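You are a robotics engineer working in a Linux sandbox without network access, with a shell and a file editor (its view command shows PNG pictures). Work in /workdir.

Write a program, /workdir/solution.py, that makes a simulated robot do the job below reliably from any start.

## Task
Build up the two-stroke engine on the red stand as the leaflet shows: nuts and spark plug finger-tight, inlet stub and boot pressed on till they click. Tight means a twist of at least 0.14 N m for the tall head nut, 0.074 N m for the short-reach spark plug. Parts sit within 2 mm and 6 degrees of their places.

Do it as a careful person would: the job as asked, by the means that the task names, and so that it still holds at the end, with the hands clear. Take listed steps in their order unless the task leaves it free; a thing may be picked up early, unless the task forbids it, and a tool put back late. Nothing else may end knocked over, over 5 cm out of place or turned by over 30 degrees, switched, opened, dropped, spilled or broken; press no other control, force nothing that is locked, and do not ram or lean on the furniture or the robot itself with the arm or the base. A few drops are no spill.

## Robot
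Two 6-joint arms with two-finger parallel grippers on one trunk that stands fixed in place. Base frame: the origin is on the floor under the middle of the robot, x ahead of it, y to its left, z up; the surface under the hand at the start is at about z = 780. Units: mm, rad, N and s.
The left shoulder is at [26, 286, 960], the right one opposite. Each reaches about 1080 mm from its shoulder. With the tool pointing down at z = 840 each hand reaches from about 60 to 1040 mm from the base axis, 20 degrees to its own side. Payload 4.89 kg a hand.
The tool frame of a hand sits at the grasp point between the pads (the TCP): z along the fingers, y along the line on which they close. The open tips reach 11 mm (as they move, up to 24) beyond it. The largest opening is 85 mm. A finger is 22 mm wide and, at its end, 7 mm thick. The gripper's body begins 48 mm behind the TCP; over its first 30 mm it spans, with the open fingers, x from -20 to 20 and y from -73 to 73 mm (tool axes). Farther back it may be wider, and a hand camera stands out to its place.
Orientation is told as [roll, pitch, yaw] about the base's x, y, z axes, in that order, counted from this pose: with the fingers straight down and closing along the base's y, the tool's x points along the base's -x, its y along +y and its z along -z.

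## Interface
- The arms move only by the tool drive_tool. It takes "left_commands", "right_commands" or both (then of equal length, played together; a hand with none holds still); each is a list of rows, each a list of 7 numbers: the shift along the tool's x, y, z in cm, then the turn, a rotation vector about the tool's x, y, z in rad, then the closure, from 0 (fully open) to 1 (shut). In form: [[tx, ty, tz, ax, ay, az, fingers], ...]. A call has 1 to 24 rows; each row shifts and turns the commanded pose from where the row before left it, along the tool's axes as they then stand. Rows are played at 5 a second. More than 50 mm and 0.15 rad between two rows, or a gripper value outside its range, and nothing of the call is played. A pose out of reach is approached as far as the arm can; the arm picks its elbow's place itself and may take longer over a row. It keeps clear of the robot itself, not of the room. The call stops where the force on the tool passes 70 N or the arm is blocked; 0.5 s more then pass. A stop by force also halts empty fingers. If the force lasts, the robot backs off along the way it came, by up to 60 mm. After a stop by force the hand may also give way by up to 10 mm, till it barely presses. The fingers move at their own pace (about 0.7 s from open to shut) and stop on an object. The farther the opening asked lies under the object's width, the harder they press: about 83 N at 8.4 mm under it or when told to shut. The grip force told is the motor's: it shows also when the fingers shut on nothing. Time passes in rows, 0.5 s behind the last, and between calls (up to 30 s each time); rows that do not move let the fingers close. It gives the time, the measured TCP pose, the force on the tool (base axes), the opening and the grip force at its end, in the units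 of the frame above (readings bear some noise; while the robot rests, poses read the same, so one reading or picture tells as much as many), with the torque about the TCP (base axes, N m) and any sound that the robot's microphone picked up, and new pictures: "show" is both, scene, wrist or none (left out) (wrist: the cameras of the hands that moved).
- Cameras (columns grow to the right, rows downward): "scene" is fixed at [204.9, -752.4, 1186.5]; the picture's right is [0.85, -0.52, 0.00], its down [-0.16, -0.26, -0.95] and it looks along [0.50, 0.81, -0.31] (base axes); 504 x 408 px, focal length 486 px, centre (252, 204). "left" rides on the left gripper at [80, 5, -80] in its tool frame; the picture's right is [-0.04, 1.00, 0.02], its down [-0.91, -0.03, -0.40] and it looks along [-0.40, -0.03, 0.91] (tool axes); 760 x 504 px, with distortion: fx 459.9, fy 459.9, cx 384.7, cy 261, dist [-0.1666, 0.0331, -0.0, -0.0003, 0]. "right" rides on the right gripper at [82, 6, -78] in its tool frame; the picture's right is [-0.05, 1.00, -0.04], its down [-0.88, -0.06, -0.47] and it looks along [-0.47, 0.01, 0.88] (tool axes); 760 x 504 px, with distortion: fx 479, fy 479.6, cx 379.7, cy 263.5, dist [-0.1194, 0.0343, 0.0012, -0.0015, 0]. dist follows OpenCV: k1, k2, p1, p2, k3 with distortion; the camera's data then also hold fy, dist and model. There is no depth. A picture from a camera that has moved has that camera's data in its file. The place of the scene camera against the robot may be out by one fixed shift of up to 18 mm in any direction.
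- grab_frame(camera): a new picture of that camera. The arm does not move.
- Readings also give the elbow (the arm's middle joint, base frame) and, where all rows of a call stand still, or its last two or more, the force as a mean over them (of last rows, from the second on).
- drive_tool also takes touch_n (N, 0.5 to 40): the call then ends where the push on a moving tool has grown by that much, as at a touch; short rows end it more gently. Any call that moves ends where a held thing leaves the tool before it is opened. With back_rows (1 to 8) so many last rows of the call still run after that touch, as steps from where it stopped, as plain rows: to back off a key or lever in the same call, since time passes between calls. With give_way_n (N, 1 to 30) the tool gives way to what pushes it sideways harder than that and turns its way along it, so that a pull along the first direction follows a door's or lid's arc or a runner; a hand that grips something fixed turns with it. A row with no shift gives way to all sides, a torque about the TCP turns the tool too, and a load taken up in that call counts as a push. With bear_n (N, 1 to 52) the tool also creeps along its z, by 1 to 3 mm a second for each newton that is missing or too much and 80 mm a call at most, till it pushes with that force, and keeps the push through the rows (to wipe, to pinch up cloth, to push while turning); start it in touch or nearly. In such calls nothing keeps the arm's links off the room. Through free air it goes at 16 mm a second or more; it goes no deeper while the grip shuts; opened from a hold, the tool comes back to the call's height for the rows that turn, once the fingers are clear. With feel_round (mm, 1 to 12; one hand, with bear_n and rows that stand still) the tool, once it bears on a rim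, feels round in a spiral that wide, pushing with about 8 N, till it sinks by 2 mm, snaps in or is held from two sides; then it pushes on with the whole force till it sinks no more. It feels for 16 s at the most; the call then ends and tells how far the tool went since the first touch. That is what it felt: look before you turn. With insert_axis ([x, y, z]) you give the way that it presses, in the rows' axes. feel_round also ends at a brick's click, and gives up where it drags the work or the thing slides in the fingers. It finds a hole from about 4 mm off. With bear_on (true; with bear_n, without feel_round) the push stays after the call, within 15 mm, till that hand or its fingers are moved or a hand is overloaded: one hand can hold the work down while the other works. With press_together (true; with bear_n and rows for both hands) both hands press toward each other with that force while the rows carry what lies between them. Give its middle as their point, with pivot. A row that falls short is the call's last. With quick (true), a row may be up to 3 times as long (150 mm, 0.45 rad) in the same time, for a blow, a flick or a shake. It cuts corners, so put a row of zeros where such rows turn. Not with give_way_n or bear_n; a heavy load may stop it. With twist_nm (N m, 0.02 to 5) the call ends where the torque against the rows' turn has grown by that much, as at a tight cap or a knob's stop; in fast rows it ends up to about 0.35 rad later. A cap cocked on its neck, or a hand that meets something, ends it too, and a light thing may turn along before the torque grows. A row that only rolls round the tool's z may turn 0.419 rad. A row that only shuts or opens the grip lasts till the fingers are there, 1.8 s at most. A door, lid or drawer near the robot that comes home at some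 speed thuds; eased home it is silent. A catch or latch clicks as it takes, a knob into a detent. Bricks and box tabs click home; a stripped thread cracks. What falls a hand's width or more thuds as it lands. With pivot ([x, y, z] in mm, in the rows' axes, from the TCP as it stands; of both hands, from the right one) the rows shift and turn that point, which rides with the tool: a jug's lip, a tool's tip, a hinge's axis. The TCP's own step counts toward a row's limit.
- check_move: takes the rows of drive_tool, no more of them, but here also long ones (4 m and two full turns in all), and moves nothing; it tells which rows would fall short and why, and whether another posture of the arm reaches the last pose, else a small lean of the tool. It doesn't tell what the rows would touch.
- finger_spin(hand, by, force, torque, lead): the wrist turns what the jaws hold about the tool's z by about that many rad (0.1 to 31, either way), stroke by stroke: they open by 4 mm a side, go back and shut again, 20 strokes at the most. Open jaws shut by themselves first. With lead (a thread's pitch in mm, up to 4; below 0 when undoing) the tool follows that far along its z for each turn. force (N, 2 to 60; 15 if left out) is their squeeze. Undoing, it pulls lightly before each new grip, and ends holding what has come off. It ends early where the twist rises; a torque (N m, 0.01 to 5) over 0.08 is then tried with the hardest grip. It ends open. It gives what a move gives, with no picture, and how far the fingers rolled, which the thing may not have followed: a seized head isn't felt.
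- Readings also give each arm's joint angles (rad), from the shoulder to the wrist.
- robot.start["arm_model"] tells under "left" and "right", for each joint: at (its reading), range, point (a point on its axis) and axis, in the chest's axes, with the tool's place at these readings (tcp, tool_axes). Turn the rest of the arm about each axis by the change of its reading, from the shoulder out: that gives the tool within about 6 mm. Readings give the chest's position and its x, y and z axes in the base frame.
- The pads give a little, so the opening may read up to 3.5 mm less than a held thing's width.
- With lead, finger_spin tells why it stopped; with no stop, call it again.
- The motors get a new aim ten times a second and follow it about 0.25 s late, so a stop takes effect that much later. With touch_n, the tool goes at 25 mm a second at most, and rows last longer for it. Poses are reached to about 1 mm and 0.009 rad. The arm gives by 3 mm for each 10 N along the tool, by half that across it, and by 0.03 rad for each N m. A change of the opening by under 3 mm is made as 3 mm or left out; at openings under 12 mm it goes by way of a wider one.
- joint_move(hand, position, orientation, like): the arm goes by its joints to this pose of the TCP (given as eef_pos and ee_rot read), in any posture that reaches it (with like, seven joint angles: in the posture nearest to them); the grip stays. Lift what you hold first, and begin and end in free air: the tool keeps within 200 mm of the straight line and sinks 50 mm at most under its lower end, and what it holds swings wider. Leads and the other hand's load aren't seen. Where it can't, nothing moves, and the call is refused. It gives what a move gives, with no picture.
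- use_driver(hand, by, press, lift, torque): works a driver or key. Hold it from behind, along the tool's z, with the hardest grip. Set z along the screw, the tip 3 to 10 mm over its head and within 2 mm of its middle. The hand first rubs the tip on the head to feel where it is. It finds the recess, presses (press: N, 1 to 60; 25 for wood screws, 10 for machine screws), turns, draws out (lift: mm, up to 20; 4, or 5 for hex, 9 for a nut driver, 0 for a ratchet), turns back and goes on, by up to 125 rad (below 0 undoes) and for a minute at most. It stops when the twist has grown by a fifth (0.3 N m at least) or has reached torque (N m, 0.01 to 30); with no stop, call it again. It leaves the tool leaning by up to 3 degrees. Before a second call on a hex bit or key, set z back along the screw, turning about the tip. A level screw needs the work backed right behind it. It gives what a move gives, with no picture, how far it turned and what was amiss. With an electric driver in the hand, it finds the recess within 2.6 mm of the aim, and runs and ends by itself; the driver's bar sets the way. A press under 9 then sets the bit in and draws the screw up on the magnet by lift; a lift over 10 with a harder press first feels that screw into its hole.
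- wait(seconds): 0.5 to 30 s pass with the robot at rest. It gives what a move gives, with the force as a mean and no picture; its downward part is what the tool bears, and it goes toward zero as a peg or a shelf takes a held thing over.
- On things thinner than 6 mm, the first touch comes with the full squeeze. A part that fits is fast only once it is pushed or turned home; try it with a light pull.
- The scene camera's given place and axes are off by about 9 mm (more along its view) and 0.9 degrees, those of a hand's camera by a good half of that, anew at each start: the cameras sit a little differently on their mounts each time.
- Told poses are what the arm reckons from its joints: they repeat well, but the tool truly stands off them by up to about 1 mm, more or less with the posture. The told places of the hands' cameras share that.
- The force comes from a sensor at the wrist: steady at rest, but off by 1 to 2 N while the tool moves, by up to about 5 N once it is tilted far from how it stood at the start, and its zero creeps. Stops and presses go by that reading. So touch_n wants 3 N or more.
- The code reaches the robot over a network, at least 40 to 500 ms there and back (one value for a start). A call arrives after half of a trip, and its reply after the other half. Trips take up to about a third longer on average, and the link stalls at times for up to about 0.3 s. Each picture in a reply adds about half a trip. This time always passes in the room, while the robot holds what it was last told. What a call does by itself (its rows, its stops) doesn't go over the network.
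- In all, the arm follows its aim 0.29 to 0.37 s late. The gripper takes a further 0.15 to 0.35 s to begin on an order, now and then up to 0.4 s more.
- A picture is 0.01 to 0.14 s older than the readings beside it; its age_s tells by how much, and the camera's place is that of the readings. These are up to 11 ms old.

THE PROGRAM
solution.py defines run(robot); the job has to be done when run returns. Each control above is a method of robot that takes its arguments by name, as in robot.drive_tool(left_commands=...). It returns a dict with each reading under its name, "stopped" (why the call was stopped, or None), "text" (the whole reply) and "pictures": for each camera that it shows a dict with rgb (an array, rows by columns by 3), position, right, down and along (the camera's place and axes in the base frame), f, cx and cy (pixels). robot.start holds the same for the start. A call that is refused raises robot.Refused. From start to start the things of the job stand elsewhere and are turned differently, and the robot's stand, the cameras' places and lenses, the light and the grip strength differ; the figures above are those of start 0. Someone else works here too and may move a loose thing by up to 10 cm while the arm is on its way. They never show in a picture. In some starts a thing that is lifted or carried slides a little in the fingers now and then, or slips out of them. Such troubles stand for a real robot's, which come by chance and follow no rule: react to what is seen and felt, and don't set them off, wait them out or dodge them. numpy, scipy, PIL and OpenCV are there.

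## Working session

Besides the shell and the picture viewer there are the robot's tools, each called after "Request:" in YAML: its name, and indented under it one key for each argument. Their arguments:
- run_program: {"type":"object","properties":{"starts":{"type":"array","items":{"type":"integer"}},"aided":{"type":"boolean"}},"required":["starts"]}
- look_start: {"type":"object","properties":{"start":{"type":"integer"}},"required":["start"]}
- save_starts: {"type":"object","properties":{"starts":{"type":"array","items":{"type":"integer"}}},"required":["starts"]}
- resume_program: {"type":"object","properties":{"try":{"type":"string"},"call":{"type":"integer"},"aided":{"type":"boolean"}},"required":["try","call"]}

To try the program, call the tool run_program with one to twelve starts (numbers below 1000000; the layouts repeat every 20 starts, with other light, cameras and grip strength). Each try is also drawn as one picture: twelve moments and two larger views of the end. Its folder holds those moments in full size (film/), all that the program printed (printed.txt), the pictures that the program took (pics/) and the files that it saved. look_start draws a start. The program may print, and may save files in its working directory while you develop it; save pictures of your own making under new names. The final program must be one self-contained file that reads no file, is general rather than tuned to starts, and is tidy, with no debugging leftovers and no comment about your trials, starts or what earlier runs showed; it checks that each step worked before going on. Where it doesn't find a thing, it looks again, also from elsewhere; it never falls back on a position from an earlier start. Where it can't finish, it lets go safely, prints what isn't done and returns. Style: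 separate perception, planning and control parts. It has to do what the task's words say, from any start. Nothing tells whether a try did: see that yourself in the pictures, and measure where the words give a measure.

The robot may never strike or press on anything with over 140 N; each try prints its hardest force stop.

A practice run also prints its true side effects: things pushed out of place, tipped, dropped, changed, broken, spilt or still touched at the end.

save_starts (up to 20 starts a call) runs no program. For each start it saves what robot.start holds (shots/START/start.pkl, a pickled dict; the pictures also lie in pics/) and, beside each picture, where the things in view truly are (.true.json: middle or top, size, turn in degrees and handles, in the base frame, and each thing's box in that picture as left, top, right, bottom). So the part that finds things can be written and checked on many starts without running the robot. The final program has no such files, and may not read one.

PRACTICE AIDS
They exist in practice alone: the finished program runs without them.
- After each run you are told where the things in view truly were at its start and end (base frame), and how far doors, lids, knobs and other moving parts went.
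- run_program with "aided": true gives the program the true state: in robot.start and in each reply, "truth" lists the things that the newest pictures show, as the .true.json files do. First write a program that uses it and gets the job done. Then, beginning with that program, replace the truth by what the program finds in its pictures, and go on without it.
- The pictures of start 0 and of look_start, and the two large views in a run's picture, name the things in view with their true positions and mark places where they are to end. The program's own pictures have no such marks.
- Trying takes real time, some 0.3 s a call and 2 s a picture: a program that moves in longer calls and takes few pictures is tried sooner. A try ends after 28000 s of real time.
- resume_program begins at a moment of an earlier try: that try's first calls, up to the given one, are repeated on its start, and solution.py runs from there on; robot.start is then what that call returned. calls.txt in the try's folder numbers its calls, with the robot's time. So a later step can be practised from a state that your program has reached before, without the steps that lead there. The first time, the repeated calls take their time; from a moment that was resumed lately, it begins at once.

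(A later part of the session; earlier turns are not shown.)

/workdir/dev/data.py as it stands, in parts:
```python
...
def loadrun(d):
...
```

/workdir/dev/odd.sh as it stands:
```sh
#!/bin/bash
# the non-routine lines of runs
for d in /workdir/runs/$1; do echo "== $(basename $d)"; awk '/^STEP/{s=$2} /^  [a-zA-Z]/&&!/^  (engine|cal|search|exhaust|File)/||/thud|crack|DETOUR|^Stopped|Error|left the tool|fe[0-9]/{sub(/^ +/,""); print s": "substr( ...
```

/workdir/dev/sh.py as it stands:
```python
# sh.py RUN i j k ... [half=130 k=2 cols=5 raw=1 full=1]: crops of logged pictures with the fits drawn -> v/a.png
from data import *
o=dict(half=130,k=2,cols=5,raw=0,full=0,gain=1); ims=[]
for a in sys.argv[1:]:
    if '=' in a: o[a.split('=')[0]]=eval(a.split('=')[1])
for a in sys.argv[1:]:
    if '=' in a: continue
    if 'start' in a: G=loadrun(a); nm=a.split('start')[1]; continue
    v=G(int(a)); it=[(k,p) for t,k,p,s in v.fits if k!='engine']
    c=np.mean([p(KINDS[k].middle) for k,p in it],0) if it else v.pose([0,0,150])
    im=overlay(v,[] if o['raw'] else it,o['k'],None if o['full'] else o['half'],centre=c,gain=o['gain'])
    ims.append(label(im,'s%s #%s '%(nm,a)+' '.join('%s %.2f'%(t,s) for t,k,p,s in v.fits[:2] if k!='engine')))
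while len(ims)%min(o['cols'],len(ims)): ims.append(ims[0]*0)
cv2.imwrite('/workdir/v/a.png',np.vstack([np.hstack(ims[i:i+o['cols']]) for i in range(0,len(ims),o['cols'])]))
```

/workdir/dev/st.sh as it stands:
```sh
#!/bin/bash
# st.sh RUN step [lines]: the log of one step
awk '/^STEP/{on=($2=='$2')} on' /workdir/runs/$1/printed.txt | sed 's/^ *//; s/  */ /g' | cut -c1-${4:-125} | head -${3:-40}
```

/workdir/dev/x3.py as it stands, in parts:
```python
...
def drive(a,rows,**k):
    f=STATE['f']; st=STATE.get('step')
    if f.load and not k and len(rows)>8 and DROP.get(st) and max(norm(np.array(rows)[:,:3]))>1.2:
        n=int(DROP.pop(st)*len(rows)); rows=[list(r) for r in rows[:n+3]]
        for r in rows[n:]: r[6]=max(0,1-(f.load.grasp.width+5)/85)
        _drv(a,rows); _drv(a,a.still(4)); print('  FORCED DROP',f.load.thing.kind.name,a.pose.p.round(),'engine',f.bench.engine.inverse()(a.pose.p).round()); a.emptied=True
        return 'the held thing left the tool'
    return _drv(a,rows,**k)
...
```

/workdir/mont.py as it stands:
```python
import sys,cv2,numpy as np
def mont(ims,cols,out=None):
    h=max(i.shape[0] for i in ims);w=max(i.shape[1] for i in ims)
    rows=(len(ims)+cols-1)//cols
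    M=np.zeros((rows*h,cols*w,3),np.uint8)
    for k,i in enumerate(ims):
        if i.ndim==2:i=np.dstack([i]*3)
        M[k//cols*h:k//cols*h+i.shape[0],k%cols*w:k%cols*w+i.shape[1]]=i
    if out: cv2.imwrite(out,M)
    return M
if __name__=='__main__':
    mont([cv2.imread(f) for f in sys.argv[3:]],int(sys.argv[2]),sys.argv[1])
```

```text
                                                                                                                                                                                                                                                                                                                                                                                                                                                                                                                                                                                                                                                                                                                                                                                                                                                                                                                                                                                                                                                                                                                                                                                                                                                                                                                                                                                                                                                                                                                                                                                                                                                                                                                                                                                                                                                                                                                                                                                                                                                                                                                                      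                                                                                                                                                  
END real 3217 step 17

start 143: the program ran to its end; ended at 1174 s after 539 calls; force stops 0; side effects: none; picture: runs/033_start143/film.png
truly, at the start (base frame, mm): reed valve block middle [725.0, -139.0, 791.0], turned 131.0 degrees; green base gasket middle [596.0, 234.0, 795.0], turned -93.0 degrees; finned cylinder barrel middle [775.0, 234.0, 818.0], turned -143.0 degrees; copper head gasket middle [604.0, 350.0, 795.0], turned -89.0 degrees; cylinder head middle [736.0, 358.0, 802.0], turned -81.0 degrees; hollow dowel middle [763.0, -300.0, 787.0], turned 176.0 degrees; head washer middle [547.0, -185.0, 790.0], turned -74.0 degrees; hollow dowel middle [575.0, -180.0, 787.0], turned -83.0 degrees; head washer middle [548.0, -227.0, 790.0], turned 96.0 degrees; head washer middle [548.0, -268.0, 790.0], turned 87.0 degrees; head washer middle [548.0, -309.0, 790.0], turned 113.0 degrees; rubber inlet stub middle [722.0, -291.0, 796.0], turned 72.0 degrees; tall head nut middle [685.0, -362.0, 787.0], turned 113.0 degrees; tall head nut middle [491.0, -353.0, 778.0], turned 2.0 degrees; tall head nut middle [670.0, -260.0, 787.0], turned 77.0 degrees; tall head nut middle [521.0, -207.0, 786.0], turned -130.0 degrees
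truly, at the end (base frame, mm): reed valve block middle [681.0, -54.0, 843.0], turned -92.0 degrees; green base gasket middle [652.0, 105.0, 784.0], turned -146.0 degrees; finned cylinder barrel middle [677.0, 15.0, 884.0], turned -92.0 degrees; copper head gasket middle [680.0, 123.0, 784.0], turned -140.0 degrees; cylinder head middle [679.0, 20.0, 963.0], turned -90.0 degrees; hollow dowel middle [723.0, -69.0, 788.0], turned -180.0 degrees; head washer middle [547.0, -185.0, 790.0], turned -74.0 degrees; head washer middle [548.0, -227.0, 790.0], turned 96.0 degrees; head washer middle [548.0, -268.0, 790.0], turned 87.0 degrees; head washer middle [548.0, -309.0, 790.0], turned 113.0 degrees; rubber inlet stub middle [681.0, -54.0, 867.0], turned 148.0 degrees; tall head nut middle [685.0, -362.0, 787.0], turned 113.0 degrees; tall head nut middle [491.0, -353.0, 778.0], turned 2.0 degrees; tall head nut middle [670.0, -260.0, 787.0], turned 77.0 degrees; tall head nut middle [521.0, -207.0, 786.0], turned -130.0 degrees; short-reach spark plug middle [624.0, -353.0, 790.0], turned -173.0 degrees
ch he4
  search he9
    TRUE [('cyli', [679.0, 20.0, 963.0], [951.0, 974.0]), ('cyli', [665.0, 288.0, 785.0], [772.0, 797.0])]
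Stopped: the head is not found. Not done: dowel, base gasket, head gasket, head, washer, washer, washer, washer, nut, nut, nut, nut, spark plug, boot.
                                                                                                                                                                                                                                                                                                                                                                                                                                                                                                                                                                                                                                                                                                                                                                                                                                                                                                                                                                                                                                                                                                                                                                                                                                                                                                                                                                                                                                                                                                                                                                                                                                                                                                                                                                                                                                                                                                                                                                                                                                                                                                                                                                                                                                                                                        
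END real 1814 step 7

start 144: the program ran to its end; ended at 2354 s after 1127 calls; force stops 0; side effects: none; picture: runs/033_start144/film.png
truly, at the start (base frame, mm): reed valve block middle [701.0, -363.0, 810.0], turned 145.0 degrees; green base gasket middle [654.0, 208.0, 804.0], turned -100.0 degrees; finned cylinder barrel middle [767.0, 167.0, 830.0], turned 107.0 degrees; copper head gasket middle [674.0, 336.0, 803.0], turned -90.0 degrees; cylinder head middle [817.0, 312.0, 811.0], turned -100.0 degrees; hollow dowel middle [773.0, -337.0, 797.0], turned -58.0 degrees; head washer middle [581.0, -205.0, 800.0], turned -93.0 degrees; hollow dowel middle [784.0, -209.0, 797.0], turned -154.0 degrees; head washer middle [575.0, -250.0, 800.0], turned -76.0 degrees; head washer middle [569.0, -295.0, 800.0], turned -110.0 degrees; head washer middle [563.0, -341.0, 800.0], turned 98.0 degrees; rubber inlet stub middle [695.0, -300.0, 806.0], turned -88.0 degrees; tall head nut middle [648.0, -252.0, 797.0], turned 18.0 degrees; tall head nut middle [648.0, -310.0, 797.0], turned -3.0 degrees; tall head nut middle [562.0, -391.0, 797.0], turned -45.0 degrees; tall head nut middle [736.0, -417.0, 797.0], turned 126.0 degrees
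truly, at the end (base frame, mm): reed valve block middle [703.0, -109.0, 858.0], turned -96.0 degrees; finned cylinder barrel middle [703.0, -32.0, 905.0], turned -95.0 degrees; cylinder head middle [710.0, -32.0, 960.0], turned 86.0 degrees; head washer middle [737.0, -64.0, 967.0], turned -162.0 degrees; head washer middle [679.0, -199.0, 790.0], turned 64.0 degrees; rubber inlet stub middle [706.0, -150.0, 809.0], turned -4.0 degrees; tall head nut middle [678.0, -58.0, 983.0], turned 55.0 degrees; tall head nut middle [684.0, -1.0, 983.0], turned 176.0 degrees; tall head nut middle [736.0, -64.0, 983.0], turned 162.0 degrees; tall head nut middle [759.0, -414.0, 796.0], turned 43.0 degrees; short-reach spark plug middle [710.0, -32.0, 980.0], turned -157.0 degrees; spark plug boot middle [575.0, -314.0, 800.0], turned -125.0 degrees
  0.7] Tz0.08 w23.8/0 STOP 
  the fingers don't get down to the boot
    follow 0.48 [ 0.13  0.04 -0.  ] -0.05
    seat #278 0.00 [ 0.06 -0.02 24.07] y-1.1 t0.1
  GIVEN UP the boot does not get onto its seat
    TRUE [('spar', [575.0, -314.0, 800.0], [785.0, 815.0])]
boot: on
                                                                                                                                                                                                                                                                                                                                                                                                                                                                                                                                                                                                                                                                                                                                                                                                                                                                                                                                                                                                                                                                                                                                                                                                                                                                                                                       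                                                                                                                                                                                                                                                                                                                                                                                                                                                                                                                                                                                                                                                                                                                                                                                                                                                                                                                                                                 
END real 4561 step 17

start 145: the program ran to its end; ended at 744 s after 365 calls; force stops 1, the hardest at 74 N; side effects: te barrel on the floor; picture: runs/033_start145/film.png
truly, at the start (base frame, mm): reed valve block middle [601.0, -326.0, 814.0], turned 4.0 degrees; green base gasket middle [606.0, 187.0, 812.0], turned -101.0 degrees; finned cylinder barrel middle [790.0, 98.0, 833.0], turned -31.0 degrees; copper head gasket middle [631.0, 315.0, 811.0], turned 68.0 degrees; cylinder head middle [755.0, 293.0, 818.0], turned 22.0 degrees; hollow dowel middle [642.0, -355.0, 801.0], turned -168.0 degrees; head washer middle [529.0, -201.0, 804.0], turned 87.0 degrees; hollow dowel middle [606.0, -383.0, 801.0], turned 178.0 degrees; head washer middle [516.0, -240.0, 804.0], turned -112.0 degrees; head washer middle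 [504.0, -279.0, 804.0], turned 66.0 degrees; head washer middle [491.0, -319.0, 804.0], turned 88.0 degrees; rubber inlet stub middle [643.0, -248.0, 810.0], turned -64.0 degrees; tall head nut middle [485.0, -150.0, 793.0], turned -117.0 degrees; tall head nut middle [705.0, -407.0, 793.0], turned -5.0 degrees; tall head nut middle [715.0, -365.0, 796.0], turned -112.0 degrees; tall head nut middle [482.0, -362.0, 801.0], turned 95.0 degrees
truly, at the end (base frame, mm): reed valve block middle [658.0, -122.0, 857.0], turned 77.0 degrees; green base gasket middle [673.0, -55.0, 873.0], turned 167.0 degrees; copper head gasket middle [631.0, 315.0, 811.0], turned 68.0 degrees; cylinder head middle [755.0, 292.0, 818.0], turned 22.0 degrees; hollow dowel middle [653.0, -23.0, 876.0], turned 143.0 degrees; head washer middle [529.0, -201.0, 804.0], turned 87.0 degrees; hollow dowel middle [693.0, -86.0, 876.0], turned 179.0 degrees; head washer middle [516.0, -240.0, 804.0], turned -112.0 degrees; head washer middle [504.0, -279.0, 804.0], turned 66.0 degrees; head washer middle [491.0, -319.0, 804.0], turned 87.0 degrees; rubber inlet stub middle [658.0, -122.0, 880.0], turned 59.0 degrees; tall head nut middle [485.0, -150.0, 793.0], turned -117.0 degrees; tall head nut middle [705.0, -407.0, 793.0], turned -5.0 degrees; tall head nut middle [715.0, -365.0, 796.0], turned -112.0 degrees; tall head nut middle [479.0, -362.0, 801.0], turned 179.0 degrees; short-reach spark plug middle [626.0, -429.0, 804.0], turned 22.0 degrees
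earch ba15
  search ba17
      703 heard: thud, thud
  search ba38
  search ba10
    TRUE [('finn', [-379.0, 814.0, 43.0], [6.0, 81.0])]
Stopped: the barrel is not found. Not done: barrel, head gasket, head, washer, washer, washer, washer, nut, nut, nut, nut, spark plug, boot.
                                                                                                                                                                                                                                                                                                                                                                                                                                                                                                                                                                                                                                                                                                                                                                                                                                                                                                                                                                                                                                                                                                                                                                                                                                                                                                                                                                                                                                                                                                                                                                                                                                                                                                                                                                                                                                                                                                                                                                                                                                                                                                                                                                                                          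                                                                              
END real 1357 step 5

start 146: the program ran to its end; ended at 1473 s after 744 calls; force stops 0; side effects: none; picture: runs/033_start146/film.png
truly, at the start (base frame, mm): reed valve block middle [563.0, -161.0, 804.0], turned 179.0 degrees; green base gasket middle [413.0, 226.0, 801.0], turned -100.0 degrees; finned cylinder barrel middle [562.0, 153.0, 823.0], turned -168.0 degrees; copper head gasket middle [433.0, 342.0, 801.0], turned 64.0 degrees; cylinder head middle [552.0, 333.0, 808.0], turned 141.0 degrees; hollow dowel middle [478.0, -267.0, 791.0], turned 82.0 degrees; head washer middle [377.0, -158.0, 794.0], turned -109.0 degrees; hollow dowel middle [358.0, -318.0, 791.0], turned -57.0 degrees; head washer middle [371.0, -198.0, 794.0], turned 73.0 degrees; head washer middle [365.0, -240.0, 794.0], turned 72.0 degrees; head washer middle [359.0, -281.0, 794.0], turned -88.0 degrees; rubber inlet stub middle [527.0, -234.0, 800.0], turned 32.0 degrees; tall head nut middle [419.0, -245.0, 791.0], turned 110.0 degrees; tall head nut middle [441.0, -302.0, 791.0], turned -38.0 degrees; tall head nut middle [530.0, -361.0, 791.0], turned -7.0 degrees; tall head nut middle [484.0, -208.0, 791.0], turned -73.0 degrees
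truly, at the end (base frame, mm): reed valve block middle [495.0, -62.0, 847.0], turned 83.0 degrees; finned cylinder barrel middle [503.0, 1.0, 901.0], turned 172.0 degrees; cylinder head middle [483.0, 106.0, 798.0], turned 113.0 degrees; head washer middle [377.0, -158.0, 794.0], turned -109.0 degrees; head washer middle [371.0, -198.0, 794.0], turned 73.0 degrees; head washer middle [365.0, -240.0, 794.0], turned 72.0 degrees; head washer middle [359.0, -281.0, 794.0], turned -88.0 degrees; rubber inlet stub middle [495.0, -62.0, 870.0], turned 31.0 degrees; tall head nut middle [422.0, -243.0, 791.0], turned 25.0 degrees; tall head nut middle [392.0, -304.0, 791.0], turned 9.0 degrees; tall head nut middle [530.0, -358.0, 791.0], turned 77.0 degrees; tall head nut middle [487.0, -208.0, 791.0], turned 12.0 degrees; short-reach spark plug middle [574.0, -304.0, 794.0], turned 13.0 degrees; spark plug boot middle [501.0, -307.0, 794.0], turned 7.0 degrees
[ 0.31  0.01 -0.  ] 0.31
    seat #154 0.10 [-0.5   0.06 -0.06] y0.6 t0.6
    TRUE [('cyli', [483.0, 106.0, 798.0], [775.0, 820.0])]
Stopped: the head does not get onto its seat. Not done: head gasket, head, washer, washer, washer, washer, nut, nut, nut, nut, spark plug, boot.
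                                                                                                                                                                                                                                                                                                                                                                                                                                                                                                                                                                                                                                                                                                                                                                                                                                                                                                                                                                                                                                                                                                                                                                                                                                                                                                                                                                                                                                                                                                                                                                                                                                                                                                                                                                                                                                                                                                                                                                                                                                                                                                                                                                                                                                                                                        
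END real 5335 step 7

start 148: the program ran to its end; ended at 1806 s after 954 calls; force stops 0; side effects: te dowel1 on the floor; picture: runs/033_start148/film.png
truly, at the start (base frame, mm): reed valve block middle [618.0, -159.0, 803.0], turned -12.0 degrees; green base gasket middle [448.0, 185.0, 797.0], turned -79.0 degrees; finned cylinder barrel middle [639.0, 250.0, 824.0], turned 106.0 degrees; copper head gasket middle [424.0, 314.0, 797.0], turned -88.0 degrees; cylinder head middle [552.0, 342.0, 805.0], turned 170.0 degrees; hollow dowel middle [534.0, -163.0, 789.0], turned 67.0 degrees; head washer middle [495.0, -204.0, 792.0], turned -69.0 degrees; hollow dowel middle [571.0, -209.0, 789.0], turned -52.0 degrees; head washer middle [506.0, -250.0, 792.0], turned 112.0 degrees; head washer middle [517.0, -295.0, 792.0], turned 97.0 degrees; head washer middle [529.0, -342.0, 792.0], turned -52.0 degrees; rubber inlet stub middle [759.0, -328.0, 799.0], turned -152.0 degrees; tall head nut middle [565.0, -376.0, 789.0], turned 28.0 degrees; tall head nut middle [692.0, -348.0, 789.0], turned 4.0 degrees; tall head nut middle [601.0, -268.0, 789.0], turned -166.0 degrees; tall head nut middle [748.0, -252.0, 789.0], turned -55.0 degrees
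truly, at the end (base frame, mm): reed valve block middle [616.0, -68.0, 852.0], turned 101.0 degrees; finned cylinder barrel middle [596.0, 8.0, 900.0], turned -79.0 degrees; cylinder head middle [603.0, 9.0, 956.0], turned 101.0 degrees; head washer middle [579.0, -26.0, 963.0], turned -175.0 degrees; head washer middle [637.0, -15.0, 963.0], turned 130.0 degrees; head washer middle [673.0, -336.0, 782.0], turned -12.0 degrees; rubber inlet stub middle [616.0, -68.0, 879.0], turned -121.0 degrees; tall head nut middle [626.0, 44.0, 981.0], turned 141.0 degrees; tall head nut middle [567.0, 33.0, 981.0], turned -118.0 degrees; tall head nut middle [578.0, -26.0, 981.0], turned 13.0 degrees; tall head nut middle [637.0, -15.0, 981.0], turned 174.0 degrees; short-reach spark plug middle [588.0, -167.0, 793.0], turned -68.0 degrees; spark plug boot middle [650.0, -243.0, 793.0], turned 47.0 degrees
4.4  2.2] Tz-0.07 w21.7/0 STOP 
  the fingers don't get down to the spark plug
    follow 0.44 [-0.08 -0.03 -0.  ] 0.03
    seat #263 0.17 [ 0.08 -0.63  9.08] y23.3 t0.1
    TRUE []
Stopped: the spark plug does not get onto its seat. Not done: dowel, washer, spark plug, boot.
                                                                                                                                                                                                                                                                                                                                                                                                                                                                                                                                                                                                                                                                                                                                                                                                                                                                                                                                                                                                                                                                                                                                                                                                                                                           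                                                                                                                                                                                                                                                                                                                                                                                                                                                                                                                                                                                                                                                                                                                                                                                                                                                                                                                                                                                                                             
END real 3324 step 16

start 150: the program ran to its end; ended at 1595 s after 792 calls; force stops 0; side effects: none; picture: runs/033_start150/film.png
truly, at the start (base frame, mm): reed valve block middle [642.0, -90.0, 796.0], turned 68.0 degrees; green base gasket middle [565.0, 307.0, 801.0], turned -101.0 degrees; finned cylinder barrel middle [740.0, 236.0, 828.0], turned 22.0 degrees; copper head gasket middle [591.0, 422.0, 801.0], turned -105.0 degrees; cylinder head middle [714.0, 397.0, 809.0], turned -101.0 degrees; hollow dowel middle [606.0, -180.0, 794.0], turned -77.0 degrees; head washer middle [465.0, -112.0, 797.0], turned -100.0 degrees; hollow dowel middle [466.0, -302.0, 794.0], turned -93.0 degrees; head washer middle [459.0, -158.0, 797.0], turned -95.0 degrees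; head washer middle [452.0, -204.0, 797.0], turned 72.0 degrees; head washer middle [445.0, -250.0, 797.0], turned 91.0 degrees; rubber inlet stub middle [534.0, -237.0, 804.0], turned 154.0 degrees; tall head nut middle [518.0, -92.0, 794.0], turned 116.0 degrees; tall head nut middle [616.0, -214.0, 794.0], turned 0.0 degrees; tall head nut middle [543.0, -179.0, 794.0], turned 45.0 degrees; tall head nut middle [586.0, -216.0, 794.0], turned 12.0 degrees
truly, at the end (base frame, mm): reed valve block middle [651.0, -24.0, 857.0], turned 73.0 degrees; finned cylinder barrel middle [672.0, 43.0, 918.0], turned 163.0 degrees; copper head gasket middle [716.0, 403.0, 797.0], turned 78.0 degrees; cylinder head middle [710.0, 402.0, 810.0], turned -107.0 degrees; head washer middle [465.0, -112.0, 797.0], turned -100.0 degrees; head washer middle [459.0, -158.0, 797.0], turned -95.0 degrees; head washer middle [452.0, -204.0, 797.0], turned 72.0 degrees; head washer middle [446.0, -250.0, 797.0], turned 91.0 degrees; rubber inlet stub middle [651.0, -24.0, 883.0], turned -164.0 degrees; tall head nut middle [518.0, -92.0, 794.0], turned 116.0 degrees; tall head nut middle [616.0, -214.0, 794.0], turned 0.0 degrees; tall head nut middle [543.0, -179.0, 794.0], turned 45.0 degrees; tall head nut middle [586.0, -216.0, 794.0], turned 12.0 degrees; short-reach spark plug middle [585.0, -331.0, 798.0], turned 86.0 degrees; spark plug boot middle [670.0, -274.0, 798.0], turned 38.0 degrees
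 [ 0.22  0.06 -0.  ] -0.08
    seat #169 0.11 [0.27 0.67 6.36] y-0.3 t0.2
    TRUE [('cyli', [710.0, 402.0, 810.0], [794.0, 825.0])]
Stopped: the head does not get onto its seat. Not done: head gasket, head, washer, washer, washer, washer, nut, nut, nut, nut, spark plug, boot.
                                                                                                                                                                                                                                                                                                                                                                                                                                                                                                                                                                                                                                                                                                                                                                                                                                                                                                                                                                                                                                                                                                                                                                                                                                                                                                                                                                                                                                                                                                                                                                                                                                                                                                                                                                                                                                                                                                                                                                                                                                                                                                                                                                                                          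                                                                              
END real 4273 step 7

start 151: the program ran to its end; ended at 1060 s after 549 calls; force stops 0; side effects: none; picture: runs/033_start151/film.png
truly, at the start (base frame, mm): reed valve block middle [692.0, -161.0, 803.0], turned 22.0 degrees; green base gasket middle [498.0, 129.0, 808.0], turned -81.0 degrees; finned cylinder barrel middle [639.0, 152.0, 831.0], turned -81.0 degrees; copper head gasket middle [477.0, 258.0, 808.0], turned 113.0 degrees; cylinder head middle [614.0, 269.0, 815.0], turned -37.0 degrees; hollow dowel middle [792.0, -423.0, 791.0], turned -108.0 degrees; head washer middle [529.0, -258.0, 802.0], turned 107.0 degrees; hollow dowel middle [652.0, -293.0, 799.0], turned 19.0 degrees; head washer middle [534.0, -300.0, 802.0], turned -82.0 degrees; head washer middle [540.0, -342.0, 802.0], turned -104.0 degrees; head washer middle [546.0, -384.0, 802.0], turned 91.0 degrees; rubber inlet stub middle [755.0, -330.0, 808.0], turned -128.0 degrees; tall head nut middle [661.0, -267.0, 799.0], turned -121.0 degrees; tall head nut middle [537.0, -368.0, 799.0], turned -88.0 degrees; tall head nut middle [605.0, -434.0, 799.0], turned -35.0 degrees; tall head nut middle [582.0, -400.0, 799.0], turned 168.0 degrees
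truly, at the end (base frame, mm): reed valve block middle [673.0, -569.0, 804.0], turned 92.0 degrees; finned cylinder barrel middle [619.0, -51.0, 899.0], turned -68.0 degrees; copper head gasket middle [477.0, 258.0, 808.0], turned 113.0 degrees; cylinder head middle [614.0, 269.0, 815.0], turned -37.0 degrees; head washer middle [529.0, -258.0, 802.0], turned 107.0 degrees; head washer middle [534.0, -300.0, 802.0], turned -82.0 degrees; head washer middle [540.0, -342.0, 802.0], turned -104.0 degrees; head washer middle [546.0, -384.0, 802.0], turned 91.0 degrees; rubber inlet stub middle [652.0, -114.0, 876.0], turned 179.0 degrees; tall head nut middle [661.0, -267.0, 799.0], turned -121.0 degrees; tall head nut middle [537.0, -368.0, 799.0], turned -88.0 degrees; tall head nut middle [605.0, -434.0, 799.0], turned -35.0 degrees; tall head nut middle [582.0, -400.0, 799.0], turned 168.0 degrees; short-reach spark plug middle [645.0, -237.0, 802.0], turned -26.0 degrees; spark plug boot middle [569.0, -164.0, 794.0], turned -105.0 degrees
12
  search ba16
  search 
  search ba18
  search ba8
    TRUE [('finn', [619.0, -51.0, 899.0], [861.0, 937.0])]
Stopped: the barrel is not found. Not done: reed block, inlet stub, barrel, head gasket, head, washer, washer, washer, washer, nut, nut, nut, nut, spark plug, boot.
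                                                                                                                                                                                                                                                                                                                                                                                                                                                                                                                                                                                                                                                                                                                                                                                                                                                                                                                                                                                                                                                                                                                                                                                                                                                                                                                                                                                                                                                                                                                                                                                                                                                                                                                                                                                                                                                                                                                                                                                                                                                                                                                                                                                                                                                                                        
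END real 1698 step 5

start 155: the program ran to its end; ended at 2403 s after 1167 calls; force stops 0; side effects: none; picture: runs/033_start155/film.png
truly, at the start (base frame, mm): reed valve block middle [613.0, -94.0, 815.0], turned 64.0 degrees; green base gasket middle [509.0, 263.0, 809.0], turned -86.0 degrees; finned cylinder barrel middle [702.0, 235.0, 834.0], turned 78.0 degrees; copper head gasket middle [499.0, 391.0, 809.0], turned -69.0 degrees; cylinder head middle [629.0, 394.0, 816.0], turned 129.0 degrees; hollow dowel middle [617.0, -213.0, 802.0], turned 124.0 degrees; head washer middle [506.0, -126.0, 805.0], turned -104.0 degrees; hollow dowel middle [660.0, -250.0, 802.0], turned -65.0 degrees; head washer middle [512.0, -168.0, 805.0], turned -67.0 degrees; head washer middle [518.0, -212.0, 805.0], turned -94.0 degrees; head washer middle [523.0, -254.0, 805.0], turned -76.0 degrees; rubber inlet stub middle [648.0, -189.0, 811.0], turned -147.0 degrees; tall head nut middle [585.0, -210.0, 802.0], turned 48.0 degrees; tall head nut middle [508.0, -298.0, 802.0], turned 104.0 degrees; tall head nut middle [566.0, -300.0, 802.0], turned 57.0 degrees; tall head nut middle [690.0, -240.0, 802.0], turned 90.0 degrees
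truly, at the end (base frame, mm): reed valve block middle [661.0, 6.0, 860.0], turned 96.0 degrees; green base gasket middle [557.0, 205.0, 797.0], turned -118.0 degrees; finned cylinder barrel middle [647.0, 78.0, 903.0], turned -85.0 degrees; copper head gasket middle [623.0, 116.0, 943.0], turned -113.0 degrees; cylinder head middle [654.0, 78.0, 955.0], turned 96.0 degrees; head washer middle [754.0, 5.0, 787.0], turned -49.0 degrees; head washer middle [597.0, -49.0, 787.0], turned -52.0 degrees; rubber inlet stub middle [661.0, 6.0, 885.0], turned -82.0 degrees; tall head nut middle [624.0, 103.0, 980.0], turned -175.0 degrees; tall head nut middle [629.0, 48.0, 980.0], turned -175.0 degrees; tall head nut middle [679.0, 109.0, 980.0], turned -172.0 degrees; short-reach spark plug middle [654.0, 78.0, 974.0], turned 94.0 degrees; spark plug boot middle [655.0, 78.0, 1000.0], turned -150.0 degrees
-0.8 19.2] Tz0.04 w0.0/27  
      2383 be38 d[ 0.2  0.4 -0.2] F[-1.3 -1.8 37.2] Tz0.03 w0.0/26  
      2385 be52 d[-0.2 -0.6 -1.1] F[-2.5 -2.8 51.9] Tz0.01 w0.0/27  heard: snap
    follow 0.46 [ 0.03  0.08 -0.  ] -0.38
    seat #246 0.68 [-0.04 -0.01 -1.12] y0.7 t0.5
boot: on
                                                                                                                                                                                                                                                                                                                                                                                                                                                                                                                                                                                                                                                                                                                                                                                                                                                                                                                                                                                                                                                                                                                                                                                                                                                     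                                                                                                                                                                                                                                                                                                                                                                                                                                                                                                                                                                                                                                                                                                                                                                                                                                                                                                                                                                                                                                   
END real 3515 step 17

start 158: the program ran to its end; ended at 1028 s after 445 calls; force stops 0; side effects: none; picture: runs/033_start158/film.png
truly, at the start (base frame, mm): reed valve block middle [686.0, -269.0, 802.0], turned -4.0 degrees; green base gasket middle [525.0, 261.0, 797.0], turned -82.0 degrees; finned cylinder barrel middle [717.0, 255.0, 821.0], turned 135.0 degrees; copper head gasket middle [504.0, 375.0, 797.0], turned 100.0 degrees; cylinder head middle [633.0, 394.0, 805.0], turned -82.0 degrees; hollow dowel middle [739.0, -261.0, 788.0], turned -165.0 degrees; head washer middle [547.0, -127.0, 791.0], turned -82.0 degrees; hollow dowel middle [621.0, -112.0, 788.0], turned -169.0 degrees; head washer middle [557.0, -171.0, 791.0], turned 85.0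 degrees; head washer middle [568.0, -214.0, 791.0], turned 98.0 degrees; head washer middle [578.0, -257.0, 791.0], turned -89.0 degrees; rubber inlet stub middle [663.0, -173.0, 798.0], turned -107.0 degrees; tall head nut middle [603.0, -143.0, 788.0], turned -170.0 degrees; tall head nut middle [521.0, -117.0, 788.0], turned -8.0 degrees; tall head nut middle [622.0, -277.0, 788.0], turned -161.0 degrees; tall head nut middle [574.0, -288.0, 788.0], turned 81.0 degrees
truly, at the end (base frame, mm): reed valve block middle [652.0, 16.0, 848.0], turned 95.0 degrees; green base gasket middle [645.0, 90.0, 866.0], turned -175.0 degrees; finned cylinder barrel middle [737.0, 251.0, 816.0], turned 128.0 degrees; copper head gasket middle [504.0, 376.0, 797.0], turned 100.0 degrees; cylinder head middle [633.0, 394.0, 805.0], turned -82.0 degrees; hollow dowel middle [615.0, 116.0, 868.0], turned 169.0 degrees; head washer middle [548.0, -128.0, 791.0], turned -82.0 degrees; hollow dowel middle [676.0, 65.0, 868.0], turned 76.0 degrees; head washer middle [558.0, -171.0, 791.0], turned 85.0 degrees; head washer middle [568.0, -214.0, 791.0], turned 97.0 degrees; head washer middle [578.0, -257.0, 791.0], turned -89.0 degrees; rubber inlet stub middle [652.0, 16.0, 873.0], turned -60.0 degrees; tall head nut middle [601.0, -141.0, 788.0], turned 131.0 degrees; tall head nut middle [524.0, -115.0, 788.0], turned 57.0 degrees; tall head nut middle [619.0, -276.0, 788.0], turned 139.0 degrees; tall head nut middle [572.0, -286.0, 788.0], turned 144.0 degrees
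s place
  search ba23
  search ba21
  search ba21
  search ba16
  search ba16
    TRUE [('finn', [737.0, 251.0, 816.0], [760.0, 872.0])]
Stopped: the barrel is not found. Not done: barrel, head gasket, head, washer, washer, washer, washer, nut, nut, nut, nut, spark plug, boot.
                                                                                                                                                                                                                                                                                                                                                                                                                                                                                                                                                                                                                                                                                                                                                                                                                                                                                                                                                                                                                                                                                                                                                                                                                                                                                                                                                                                                                                                                                                                                                                                                                                                                                                                                                                                                                                                                                                                                                                                                                                                                                                                                                                                                          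                                                                              
END real 1683 step 5
```

```bash
cd /workdir; for d in runs/033_*; do echo "== $(basename $d)"; awk '/^STEP/{s=$2} /FORCED|GIVEN|TRUE|slipped/||(/left the tool/&&!/the held thing left the tool/){sub(/^ +/,""); gsub(/  +/," "); gsub(/\.0/,""); print s": "substr($0,1,110)}' $d/printed.txt | sed 's/FORCED DROP/D/; s/\[[^]]*\] engine//' | tr '\n' '|' ; echo; done
```

```text
== 033_start140
0: D reed block  [168. 12. 194.]|3: D dowel  [ 83. 54. 241.]|5: D barrel  [-36. 34. 289.]|6: GIVEN UP the head gasket does not get onto its seat|6: TRUE [('copp', [635, 33, 943], [943, 944])]|7: D head  [-42. -22. 247.]|7: TRUE [('cyli', [672, 168, 800], [779, 820])]|
== 033_start141
6: D head gasket  [-92. -45. 229.]|6: the head gasket slipped out|6: the head gasket slipped out|6: the head gasket slipped out|6: the head gasket slipped out|6: GIVEN UP the head gasket does not get onto its seat|6: TRUE [('copp', [298, 552, 784], [784, 785])]|8: the washer slipped out|11: D washer  [ 71. -53. 235.]|11: GIVEN UP the washer is not found|11: TRUE [('head', [459, 102, 952], [951, 952])]|12: D nut  [112. -53. 239.]|14: D nut  [437. -31. 79.]|15: GIVEN UP the nut is not found|15: TRUE [('tall', [459, 101, 969], [960, 979]), ('tall', [459, 77, 801], [792, 811]), ('tall', [454, 154, 969], [|16: D spark plug  [ 60. -28. 275.]|16: TRUE [('shor', [378, -224, 14], [4, 23])]|
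== 033_start142
4: D base gasket  [-182. -54. 219.]|6: D head gasket  [-220. -40. 219.]|8: D washer  [-27. -28. 230.]|12: D nut  [ 74. -6. 233.]|14: D nut  [322. -84. 63.]|15: D nut  [421. -70. 63.]|
== 033_start143
3: D dowel  [ 68. 38. 242.]|3: GIVEN UP the dowel is not found|3: TRUE [('holl', [723, -69, 788], [783, 794])]|4: D base gasket  [-83. -37. 227.]|4: GIVEN UP the base gasket is not found|4: TRUE [('gree', [648, 111, 782], [772, 793])]|6: D head gasket  [-129. -35. 227.]|6: the head gasket slipped out|6: the head gasket slipped out|6: the head gasket slipped out|6: the head gasket slipped out|6: the head gasket slipped out|6: GIVEN UP the head gasket does not get onto its seat|6: TRUE [('copp', [680, 123, 784], [781, 787])]|7: D head  [ 0. -34. 242.]|7: TRUE [('cyli', [679, 20, 963], [951, 974]), ('cyli', [665, 288, 785], [772, 797])]|
== 033_start144
1: D inlet stub  [ 95. 1. 147.]|1: GIVEN UP the inlet stub is not found|1: TRUE [('rubb', [706, -150, 809], [788, 830])]|2: D dowel  [274. 80. 238.]|4: GIVEN UP the base gasket is not found|4: TRUE [('gree', [710, -33, 886], [876, 896])]|8: D washer  [ 84. -66. 231.]|9: D washer  [141. -28. 230.]|10: GIVEN UP the washer does not get onto its seat|10: TRUE [('head', [683, -1, 967], [966, 968]), ('head', [736, -64, 967], [966, 968]), ('head', [663, -198, 790], |11: GIVEN UP the washer does not get onto its seat|11: TRUE [('head', [683, -1, 967], [966, 968]), ('head', [736, -64, 967], [966, 968]), ('head', [671, -198, 790], |14: D nut  [165. -24. 231.]|15: GIVEN UP the nut does not get onto its seat|15: TRUE [('tall', [678, -58, 983], [973, 994]), ('tall', [684, -1, 983], [973, 994]), ('tall', [736, -64, 983], [|17: GIVEN UP the boot does not get onto its seat|17: TRUE [('spar', [575, -314, 800], [785, 815])]|
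== 033_start145
1: D inlet stub  [108. 3. 195.]|5: TRUE [('finn', [-379, 814, 43], [6, 81])]|
== 033_start146
2: D dowel  [287. 6. 242.]|4: D base gasket  [ -1. 0. 219.]|5: D barrel  [-24. 3. 290.]|6: GIVEN UP the head gasket does not get onto its seat|6: TRUE [('copp', [504, 6, 939], [938, 939])]|7: D head  [-33. -29. 250.]|7: TRUE [('cyli', [483, 106, 798], [775, 820])]|
== 033_start148
1: D inlet stub  [207. 44. 148.]|2: D dowel  [146. -98. 172.]|3: D dowel  [ 64. 7. 227.]|3: GIVEN UP the dowel is not found|3: TRUE [('holl', [585, -59, -3], [-10, 5]), ('holl', [567, 33, 873], [865, 880])]|9: D washer  [ 66. -13. 230.]|10: D washer  [196. -89. 230.]|11: GIVEN UP the washer is not found|11: TRUE [('head', [579, -26, 963], [962, 964]), ('head', [637, -15, 963], [962, 964]), ('head', [567, 33, 963], [|12: D nut  [135. -14. 233.]|13: D nut  [261. -69. 229.]|14: D nut  [231. -61. 225.]|16: D spark plug  [188. -73. 269.]|16: TRUE []|
== 033_start150
3: D dowel  [156. 9. 238.]|5: D barrel  [-42. 21. 286.]|6: GIVEN UP the head gasket does not get onto its seat|6: TRUE [('copp', [674, 50, 960], [959, 960])]|7: the head slipped out|7: TRUE [('cyli', [710, 402, 810], [794, 825])]|
== 033_start151
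0: D reed block  [407. -47. 125.]|0: GIVEN UP the reed block is not found|0: TRUE [('reed', [673, -569, 804], [777, 831])]|1: GIVEN UP the inlet stub does not get onto its seat|1: TRUE [('rubb', [652, -114, 876], [861, 891])]|2: D dowel  [-33. -34. 241.]|3: D dowel  [ 248. -110. 74.]|4: the base gasket slipped out|4: the base gasket slipped out|5: D barrel  [-29. -1. 289.]|5: TRUE [('finn', [619, -51, 899], [861, 937])]|
== 033_start155
2: D dowel  [173. -60. 240.]|3: D dowel  [342. -48. 77.]|4: D base gasket  [-109. -69. 223.]|4: the base gasket slipped out|4: the base gasket slipped out|4: the base gasket slipped out|4: the base gasket slipped out|4: the base gasket slipped out|4: GIVEN UP the base gasket does not get onto its seat|4: TRUE [('gree', [557, 205, 797], [795, 799])]|6: D head gasket  [ -1. 1. 226.]|6: GIVEN UP the head gasket is not found|6: TRUE [('copp', [617, 105, 933], [888, 978])]|10: D washer  [ 87. -55. 231.]|11: GIVEN UP the washer does not get onto its seat|11: TRUE [('head', [629, 48, 961], [961, 962]), ('head', [683, 54, 961], [960, 962]), ('head', [623, 103, 962], [9|12: D nut  [-18. -47. 239.]|16: D spark plug  [303. -69. 272.]|
== 033_start158
1: D inlet stub  [127. -1. 195.]|3: D dowel  [171. -34. 240.]|5: TRUE [('finn', [737, 251, 816], [760, 872])]|
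```

```bash
cd /workdir && dev/st.sh 033_start144 4 30 130; dev/st.sh 033_start145 5 22 150; dev/st.sh 033_start158 5 22 150
```

```text
STEP 4 base gasket t 721 call 303 real 1261
plan seat [654. 207. 804.] 1.8/0.0 a0.00 h0 p3.2 s0 open 5.7 fall 12.6
again #103 0.83 [0.23 0.54 0. ] 0 deg
737 to4 d[-1.4 0. -6.9] F[-0.6 0.2 0.1] Tz0.02 w85.3/0 
light w 79.3 asked 78.1 reads 78.8 f 3.4
levels 78.5:4.6 78.1:3.4
hand #104 0.49 [-0.61 0.08 0.01] [-0. 0. -0.] w78.8/4
hand #105 0.47 [-0.53 0.01 0. ] [-0. -0. -0.3] w78.8/4
follow 0.74 [ 0.04 0.31 -0. ] -0.02
782 to4.5 d[-0.2 -0.3 -8.3] F[-0.9 0.5 -0.1] Tz0.01 w78.8/4 
786 to4.5 d[ 0.1 -1.2 -85.2] F[-0.9 0.2 0.5] Tz0.00 w78.8/3 
lower aim [0.15 1.04] left 12.6 meets 102.2 fall 12.7
follow 0.55 [-0.26 -0.17 -0. ] 0.22
seat #107 0.36 [ 0.38 -0.09 11.85] y0.3 t0.6
search ba17
search ba8
search ba17
search ba1
search ba11
GIVEN UP the base gasket is not found
TRUE [('gree', [710.0, -33.0, 886.0], [876.0, 896.0])]
base gasket: on
STEP 5 barrel t 594 call 300 real 1123
plan seat [792. 103. 830.] 0.0/0.0 a0.00 h59 p4 s0 open 8.0 fall 0.0
again #69 0.43 [0.02 0.41 0. ] 0 deg
601 to4 d[ 0.1 0. -24.5] F[-0.1 0.9 1. ] Tz0.01 w31.3/0 
hand #70 0.50 [-0.08 -0.95 0.21] [ 0.9 0.4 -0.1] w23.2/96
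hand #71 0.52 [0.45 0.24 0. ] [-0. 0. -0.2] w23.2/97
follow 0.72 [-0.09 0.11 -0. ] 0.01
615 to4.5 d[ 0.5 0.3 -8.7] F[ 0.5 0.6 -2.7] Tz0.01 w23.2/97 
619 to4.5 d[ -0.4 -0.5 -84.4] F[ 1.4 -1.1 -1.7] Tz0.04 w23.2/97 
621 be15 d[ 0.4 0.2 -2. ] F[ 3.5 1.8 13. ] Tz0.00 w23.2/96 
lower aim [-0.78 -0.3 ] left -2.1 meets 90.6 fall 0.0
follow 0.55 [ 0.14 0.13 -0. ] -0.32
seat #73 0.14 [-0.27 -1.41 24.31] y-0.2 t0.6
search ba15
search ba15
search ba17
703 heard: thud, thud
search ba38
search ba10
TRUE [('finn', [-379.0, 814.0, 43.0], [6.0, 81.0])]
Stopped: the barrel is not found. Not done: barrel, head gasket, head, washer, washer, washer, washer, nut, nut, nut, nut, spark plug, boot.

STEP 5 barrel t 895 call 397 real 1535
plan seat [713. 251. 821.] 0.7/0.6 a0.00 h59 p4 s0 open 8.0 fall 0.0
again #91 0.17 [11.04 7.15 0. ] 1 deg
again #92 0.10 [7.82 8.39 0. ] 4 deg
the barrel is gone from its place
search ba23
search ba21
search ba21
search ba16
search ba16
TRUE [('finn', [737.0, 251.0, 816.0], [760.0, 872.0])]
Stopped: the barrel is not found. Not done: barrel, head gasket, head, washer, washer, washer, washer, nut, nut, nut, nut, spark plug, boot.

END real 1683 step 5
```

```bash
cd /workdir/dev && python3 sh.py 033_start145 71 72 73 033_start158 91 92 93 033_start144 105 106 107 full=1 k=0.7 cols=3; python3 - <<'E'
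from data import *
for r in ('033_start145','033_start158'):
    G=loadrun(r); last=None
    for i,e in enumerate(G.L['log']):
        for t in e['truth'] or []:
            if t['name'][:4]=='finn':
                k=(t['centre'],t['foot_top_z'],t['yaw'])
                if k!=last: print(r[-3:],i,e['step'],'%.0f'%e['t'],k)
                last=k
E
```

```text
145 0 -1 8 ([790.0, 98.0, 833.0], [796.0, 870.0], -31.0)
145 63 4 546 ([790.0, 98.0, 833.0], [796.0, 870.0], -30.0)
145 70 5 604 ([789.0, 98.0, 869.0], [832.0, 906.0], -30.0)
145 71 5 609 ([667.0, -52.0, 1006.0], [968.0, 1044.0], -102.0)
145 72 5 628 ([626.0, -69.0, 1031.0], [987.0, 1075.0], -167.0)
145 73 5 632 ([678.0, -103.0, 1031.0], [987.0, 1074.0], -87.0)
145 74 5 636 ([707.0, -81.0, 1009.0], [968.0, 1051.0], -47.0)
145 75 5 640 ([601.0, -51.0, 1002.0], [956.0, 1047.0], -127.0)
145 76 5 644 ([632.0, -42.0, 1010.0], [968.0, 1052.0], 153.0)
145 77 5 647 ([625.0, -27.0, 1006.0], [965.0, 1048.0], -168.0)
145 78 5 659 ([677.0, 188.0, 1041.0], [999.0, 1084.0], -30.0)
145 79 5 662 ([561.0, 194.0, 1031.0], [984.0, 1077.0], -110.0)
145 80 5 666 ([603.0, 210.0, 1042.0], [1000.0, 1083.0], 170.0)
145 81 5 669 ([584.0, 229.0, 1038.0], [997.0, 1080.0], -150.0)
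145 82 5 680 ([702.0, -82.0, 1044.0], [1002.0, 1086.0], -47.0)
145 83 5 684 ([591.0, -41.0, 1032.0], [987.0, 1078.0], -127.0)
145 84 5 688 ([637.0, -37.0, 1041.0], [999.0, 1083.0], 152.0)
145 85 5 691 ([624.0, -15.0, 1039.0], [997.0, 1080.0], -167.0)
145 86 5 703 ([-379.0, 814.0, 43.0], [6.0, 81.0], 83.0)
158 0 -1 5 ([717.0, 255.0, 821.0], [777.0, 865.0], 135.0)
158 85 4 842 ([737.0, 251.0, 816.0], [760.0, 872.0], 128.0)
```

View /workdir/v/a.png

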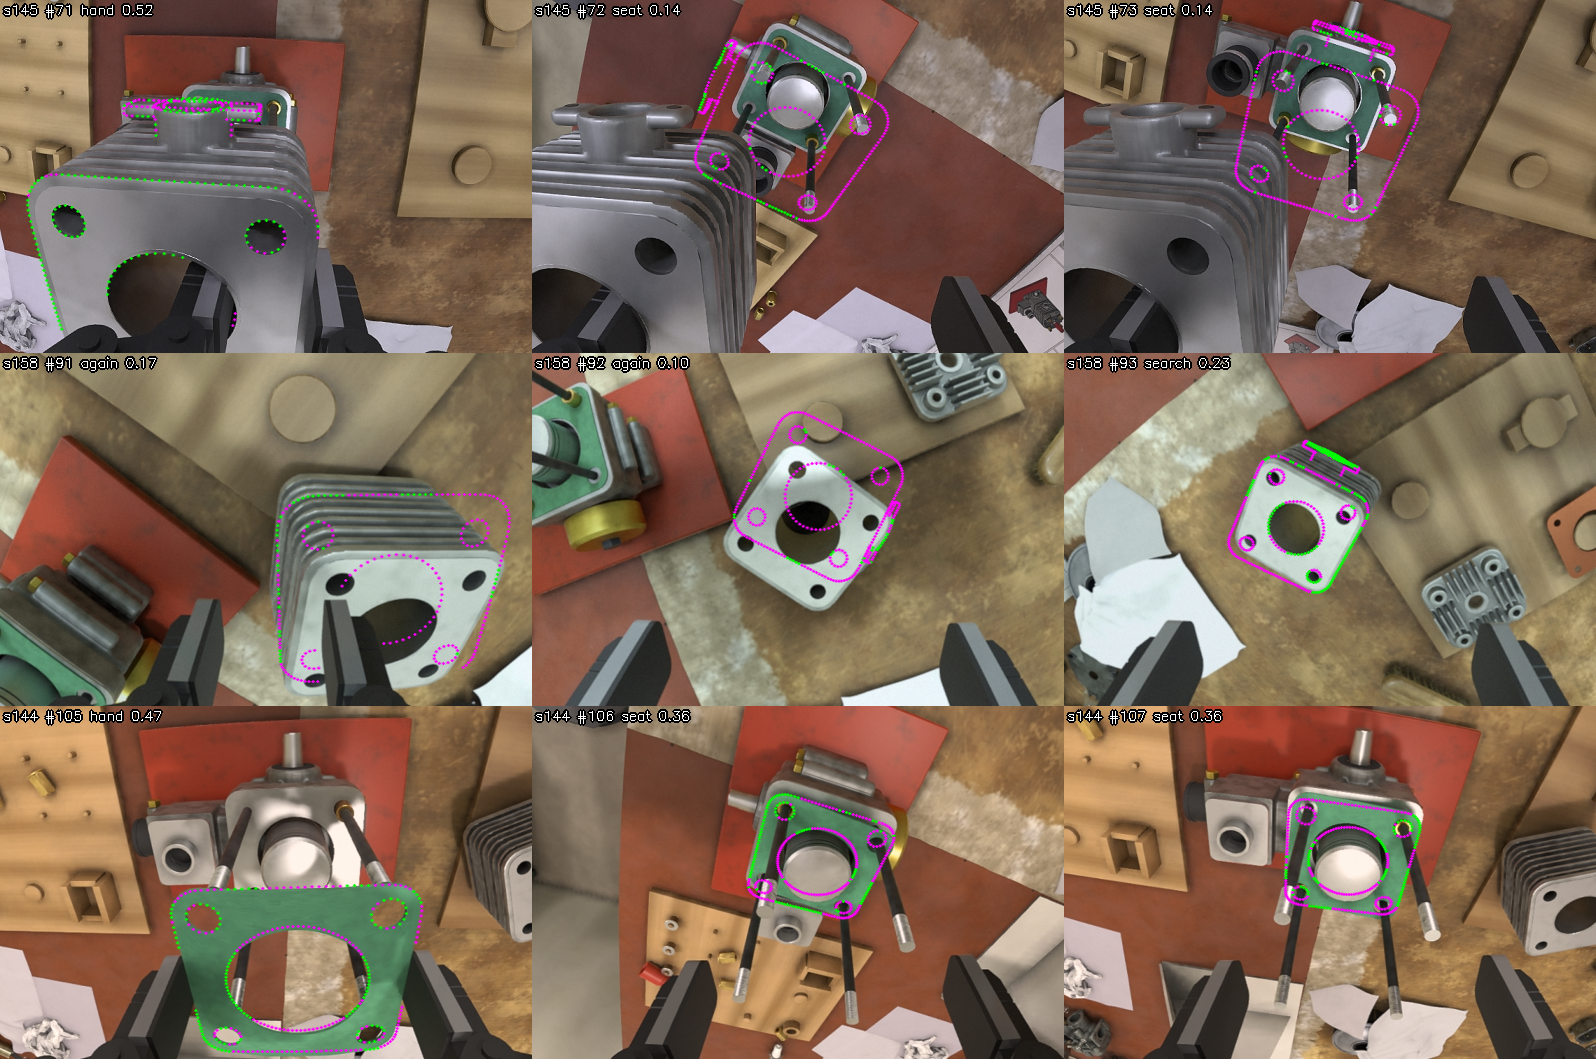

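```bash
cd /workdir && grep -E '^ *3(1[0-9]|2[0-2])\b' runs/033_start145/calls.txt | cut -c1-200; for d in runs/02[16]_* runs/033_*; do awk -v n=${d#runs/} '/^  engine/{sc=$NF} /^STEP/{s=$2; f=0} /hand #/&&!f&&(s==0||s==5||s==6||s==7){o=o" "s":"$NF; f=1} /seat #/&&s==4{g=g" "$3"@"$(NF-2)} END{if(g)print n,sc,o,g}' $d/printed.txt; done | sed 's/_start/ /'
```

```text
310 610.5 s drive_tool
311 611.4 s drive_tool
312 612.3 s drive_tool
313 613.2 s drive_tool
314 615.0 s drive_tool
315 619.3 s drive_tool
316 621.0 s drive_tool
317 623.0 s drive_tool
318 624.7 s drive_tool
319 628.1 s drive_tool
320 628.1 s grab_frame
321 632.2 s drive_tool
322 632.2 s grab_frame
021 0 0.9455  0:w20.3/49 5:w23.1/83 6:w71.5/19 7:w22.1/83  0.43@3.71]
021 3 0.9418  0:w20.3/32 5:w23.6/41 6:w71.6/20 7:w21.6/41  0.65@0.46]
021 6 0.9412  0:w20.3/58 5:w23.1/74 6:w71.5/22 7:w21.6/74  0.52@6.01]
021 7 0.9779  0:w21.1/72  0.18@0.11] 0.18@] 0.18@] 0.18@0.35]
021 8 1.0666  0:w23.2/31 5:w25.2/40 6:w80.8/18 7:w24.8/40  0.69@0.38]
026 101 0.9423  0:w20.7/45 5:w23.1/53 6:w71.7/16 7:w21.8/53  0.77@]
026 107 0.9785  0:w21.3/60 5:w23.7/61 6:w74.4/18 7:w22.9/60  0.83@-0.39]
026 113 0.9242  0:w20.2/53 5:w23.0/52 6:w70.6/21 7:w21.2/52  0.84@-0.26]
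026 114 0.9571  0:w20.7/44 5:w23.5/71 6:w72.8/14 7:w22.1/71  0.74@-0.02]
026 116 1.0200  0:w22.1/72 5:w24.4/74 6:w77.3/19 7:w23.7/74  0.72@0.78]
026 117 1.0167  0:w22.5/23 5:w26.8/38 6:w77.5/18 7:w23.5/37  0.50@4.05] 0.80@0.36]
026 119 0.9747  0:w21.6/60 5:w23.7/61 6:w74.1/23 7:w22.5/60  0.76@1.15]
033 140 0.9432  0:w20.4/39 5:w23.2/66 6:w71.6/19 7:w21.6/66  0.74@0.91]
033 141 0.9415  0:w20.5/30 5:w23.2/44 6:w71.4/18 7:w21.7/44  0.83@0.02]
033 142 1.0688  0:w23.7/72 5:w25.6/75 6:w81.3/29 7:w24.8/76  0.24@8.76] 0.82@-0.33]
033 143 0.9416  0:w20.4/45 5:w23.1/75 6:w71.7/16 7:w21.6/74  0.24@5.42] 0.24@5.21] 0.24@3.32]
033 144 1.0428  0:w22.7/60 5:w24.8/63 6:w79.2/18 7:w24.1/62  0.36@11.85]
033 145 0.9360  0:w20.3/84 5:w23.2/96  0.73@3.87] 0.84@-0.78]
033 146 0.9432  0:w20.5/55 5:w23.2/55 6:w71.6/22 7:w21.6/56  0.83@-0.27]
033 148 1.0674  0:w23.2/50 5:w25.3/87 6:w80.8/17 7:w24.3/87  0.74@-0.04]
033 150 1.0542  0:w48.4/40 5:w25.2/51 6:w80.0/19 7:w24.4/51  0.57@11.28] 0.66@1.34]
033 151 0.9585  0:w38.4/56 5:w23.6/72  0.25@5.17] 0.25@4.78] 0.79@0.33]
033 155 0.9851  0:w21.2/36 5:w24.1/36 6:w74.8/17 7:w22.8/37  0.23@0.65] 0.24@0.67] 0.24@0.72] 0.24@0.96] 0.24@] 0.24@1.19]
033 158 1.0066  0:w21.6/74  0.58@6.62] 0.79@0.12]
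```

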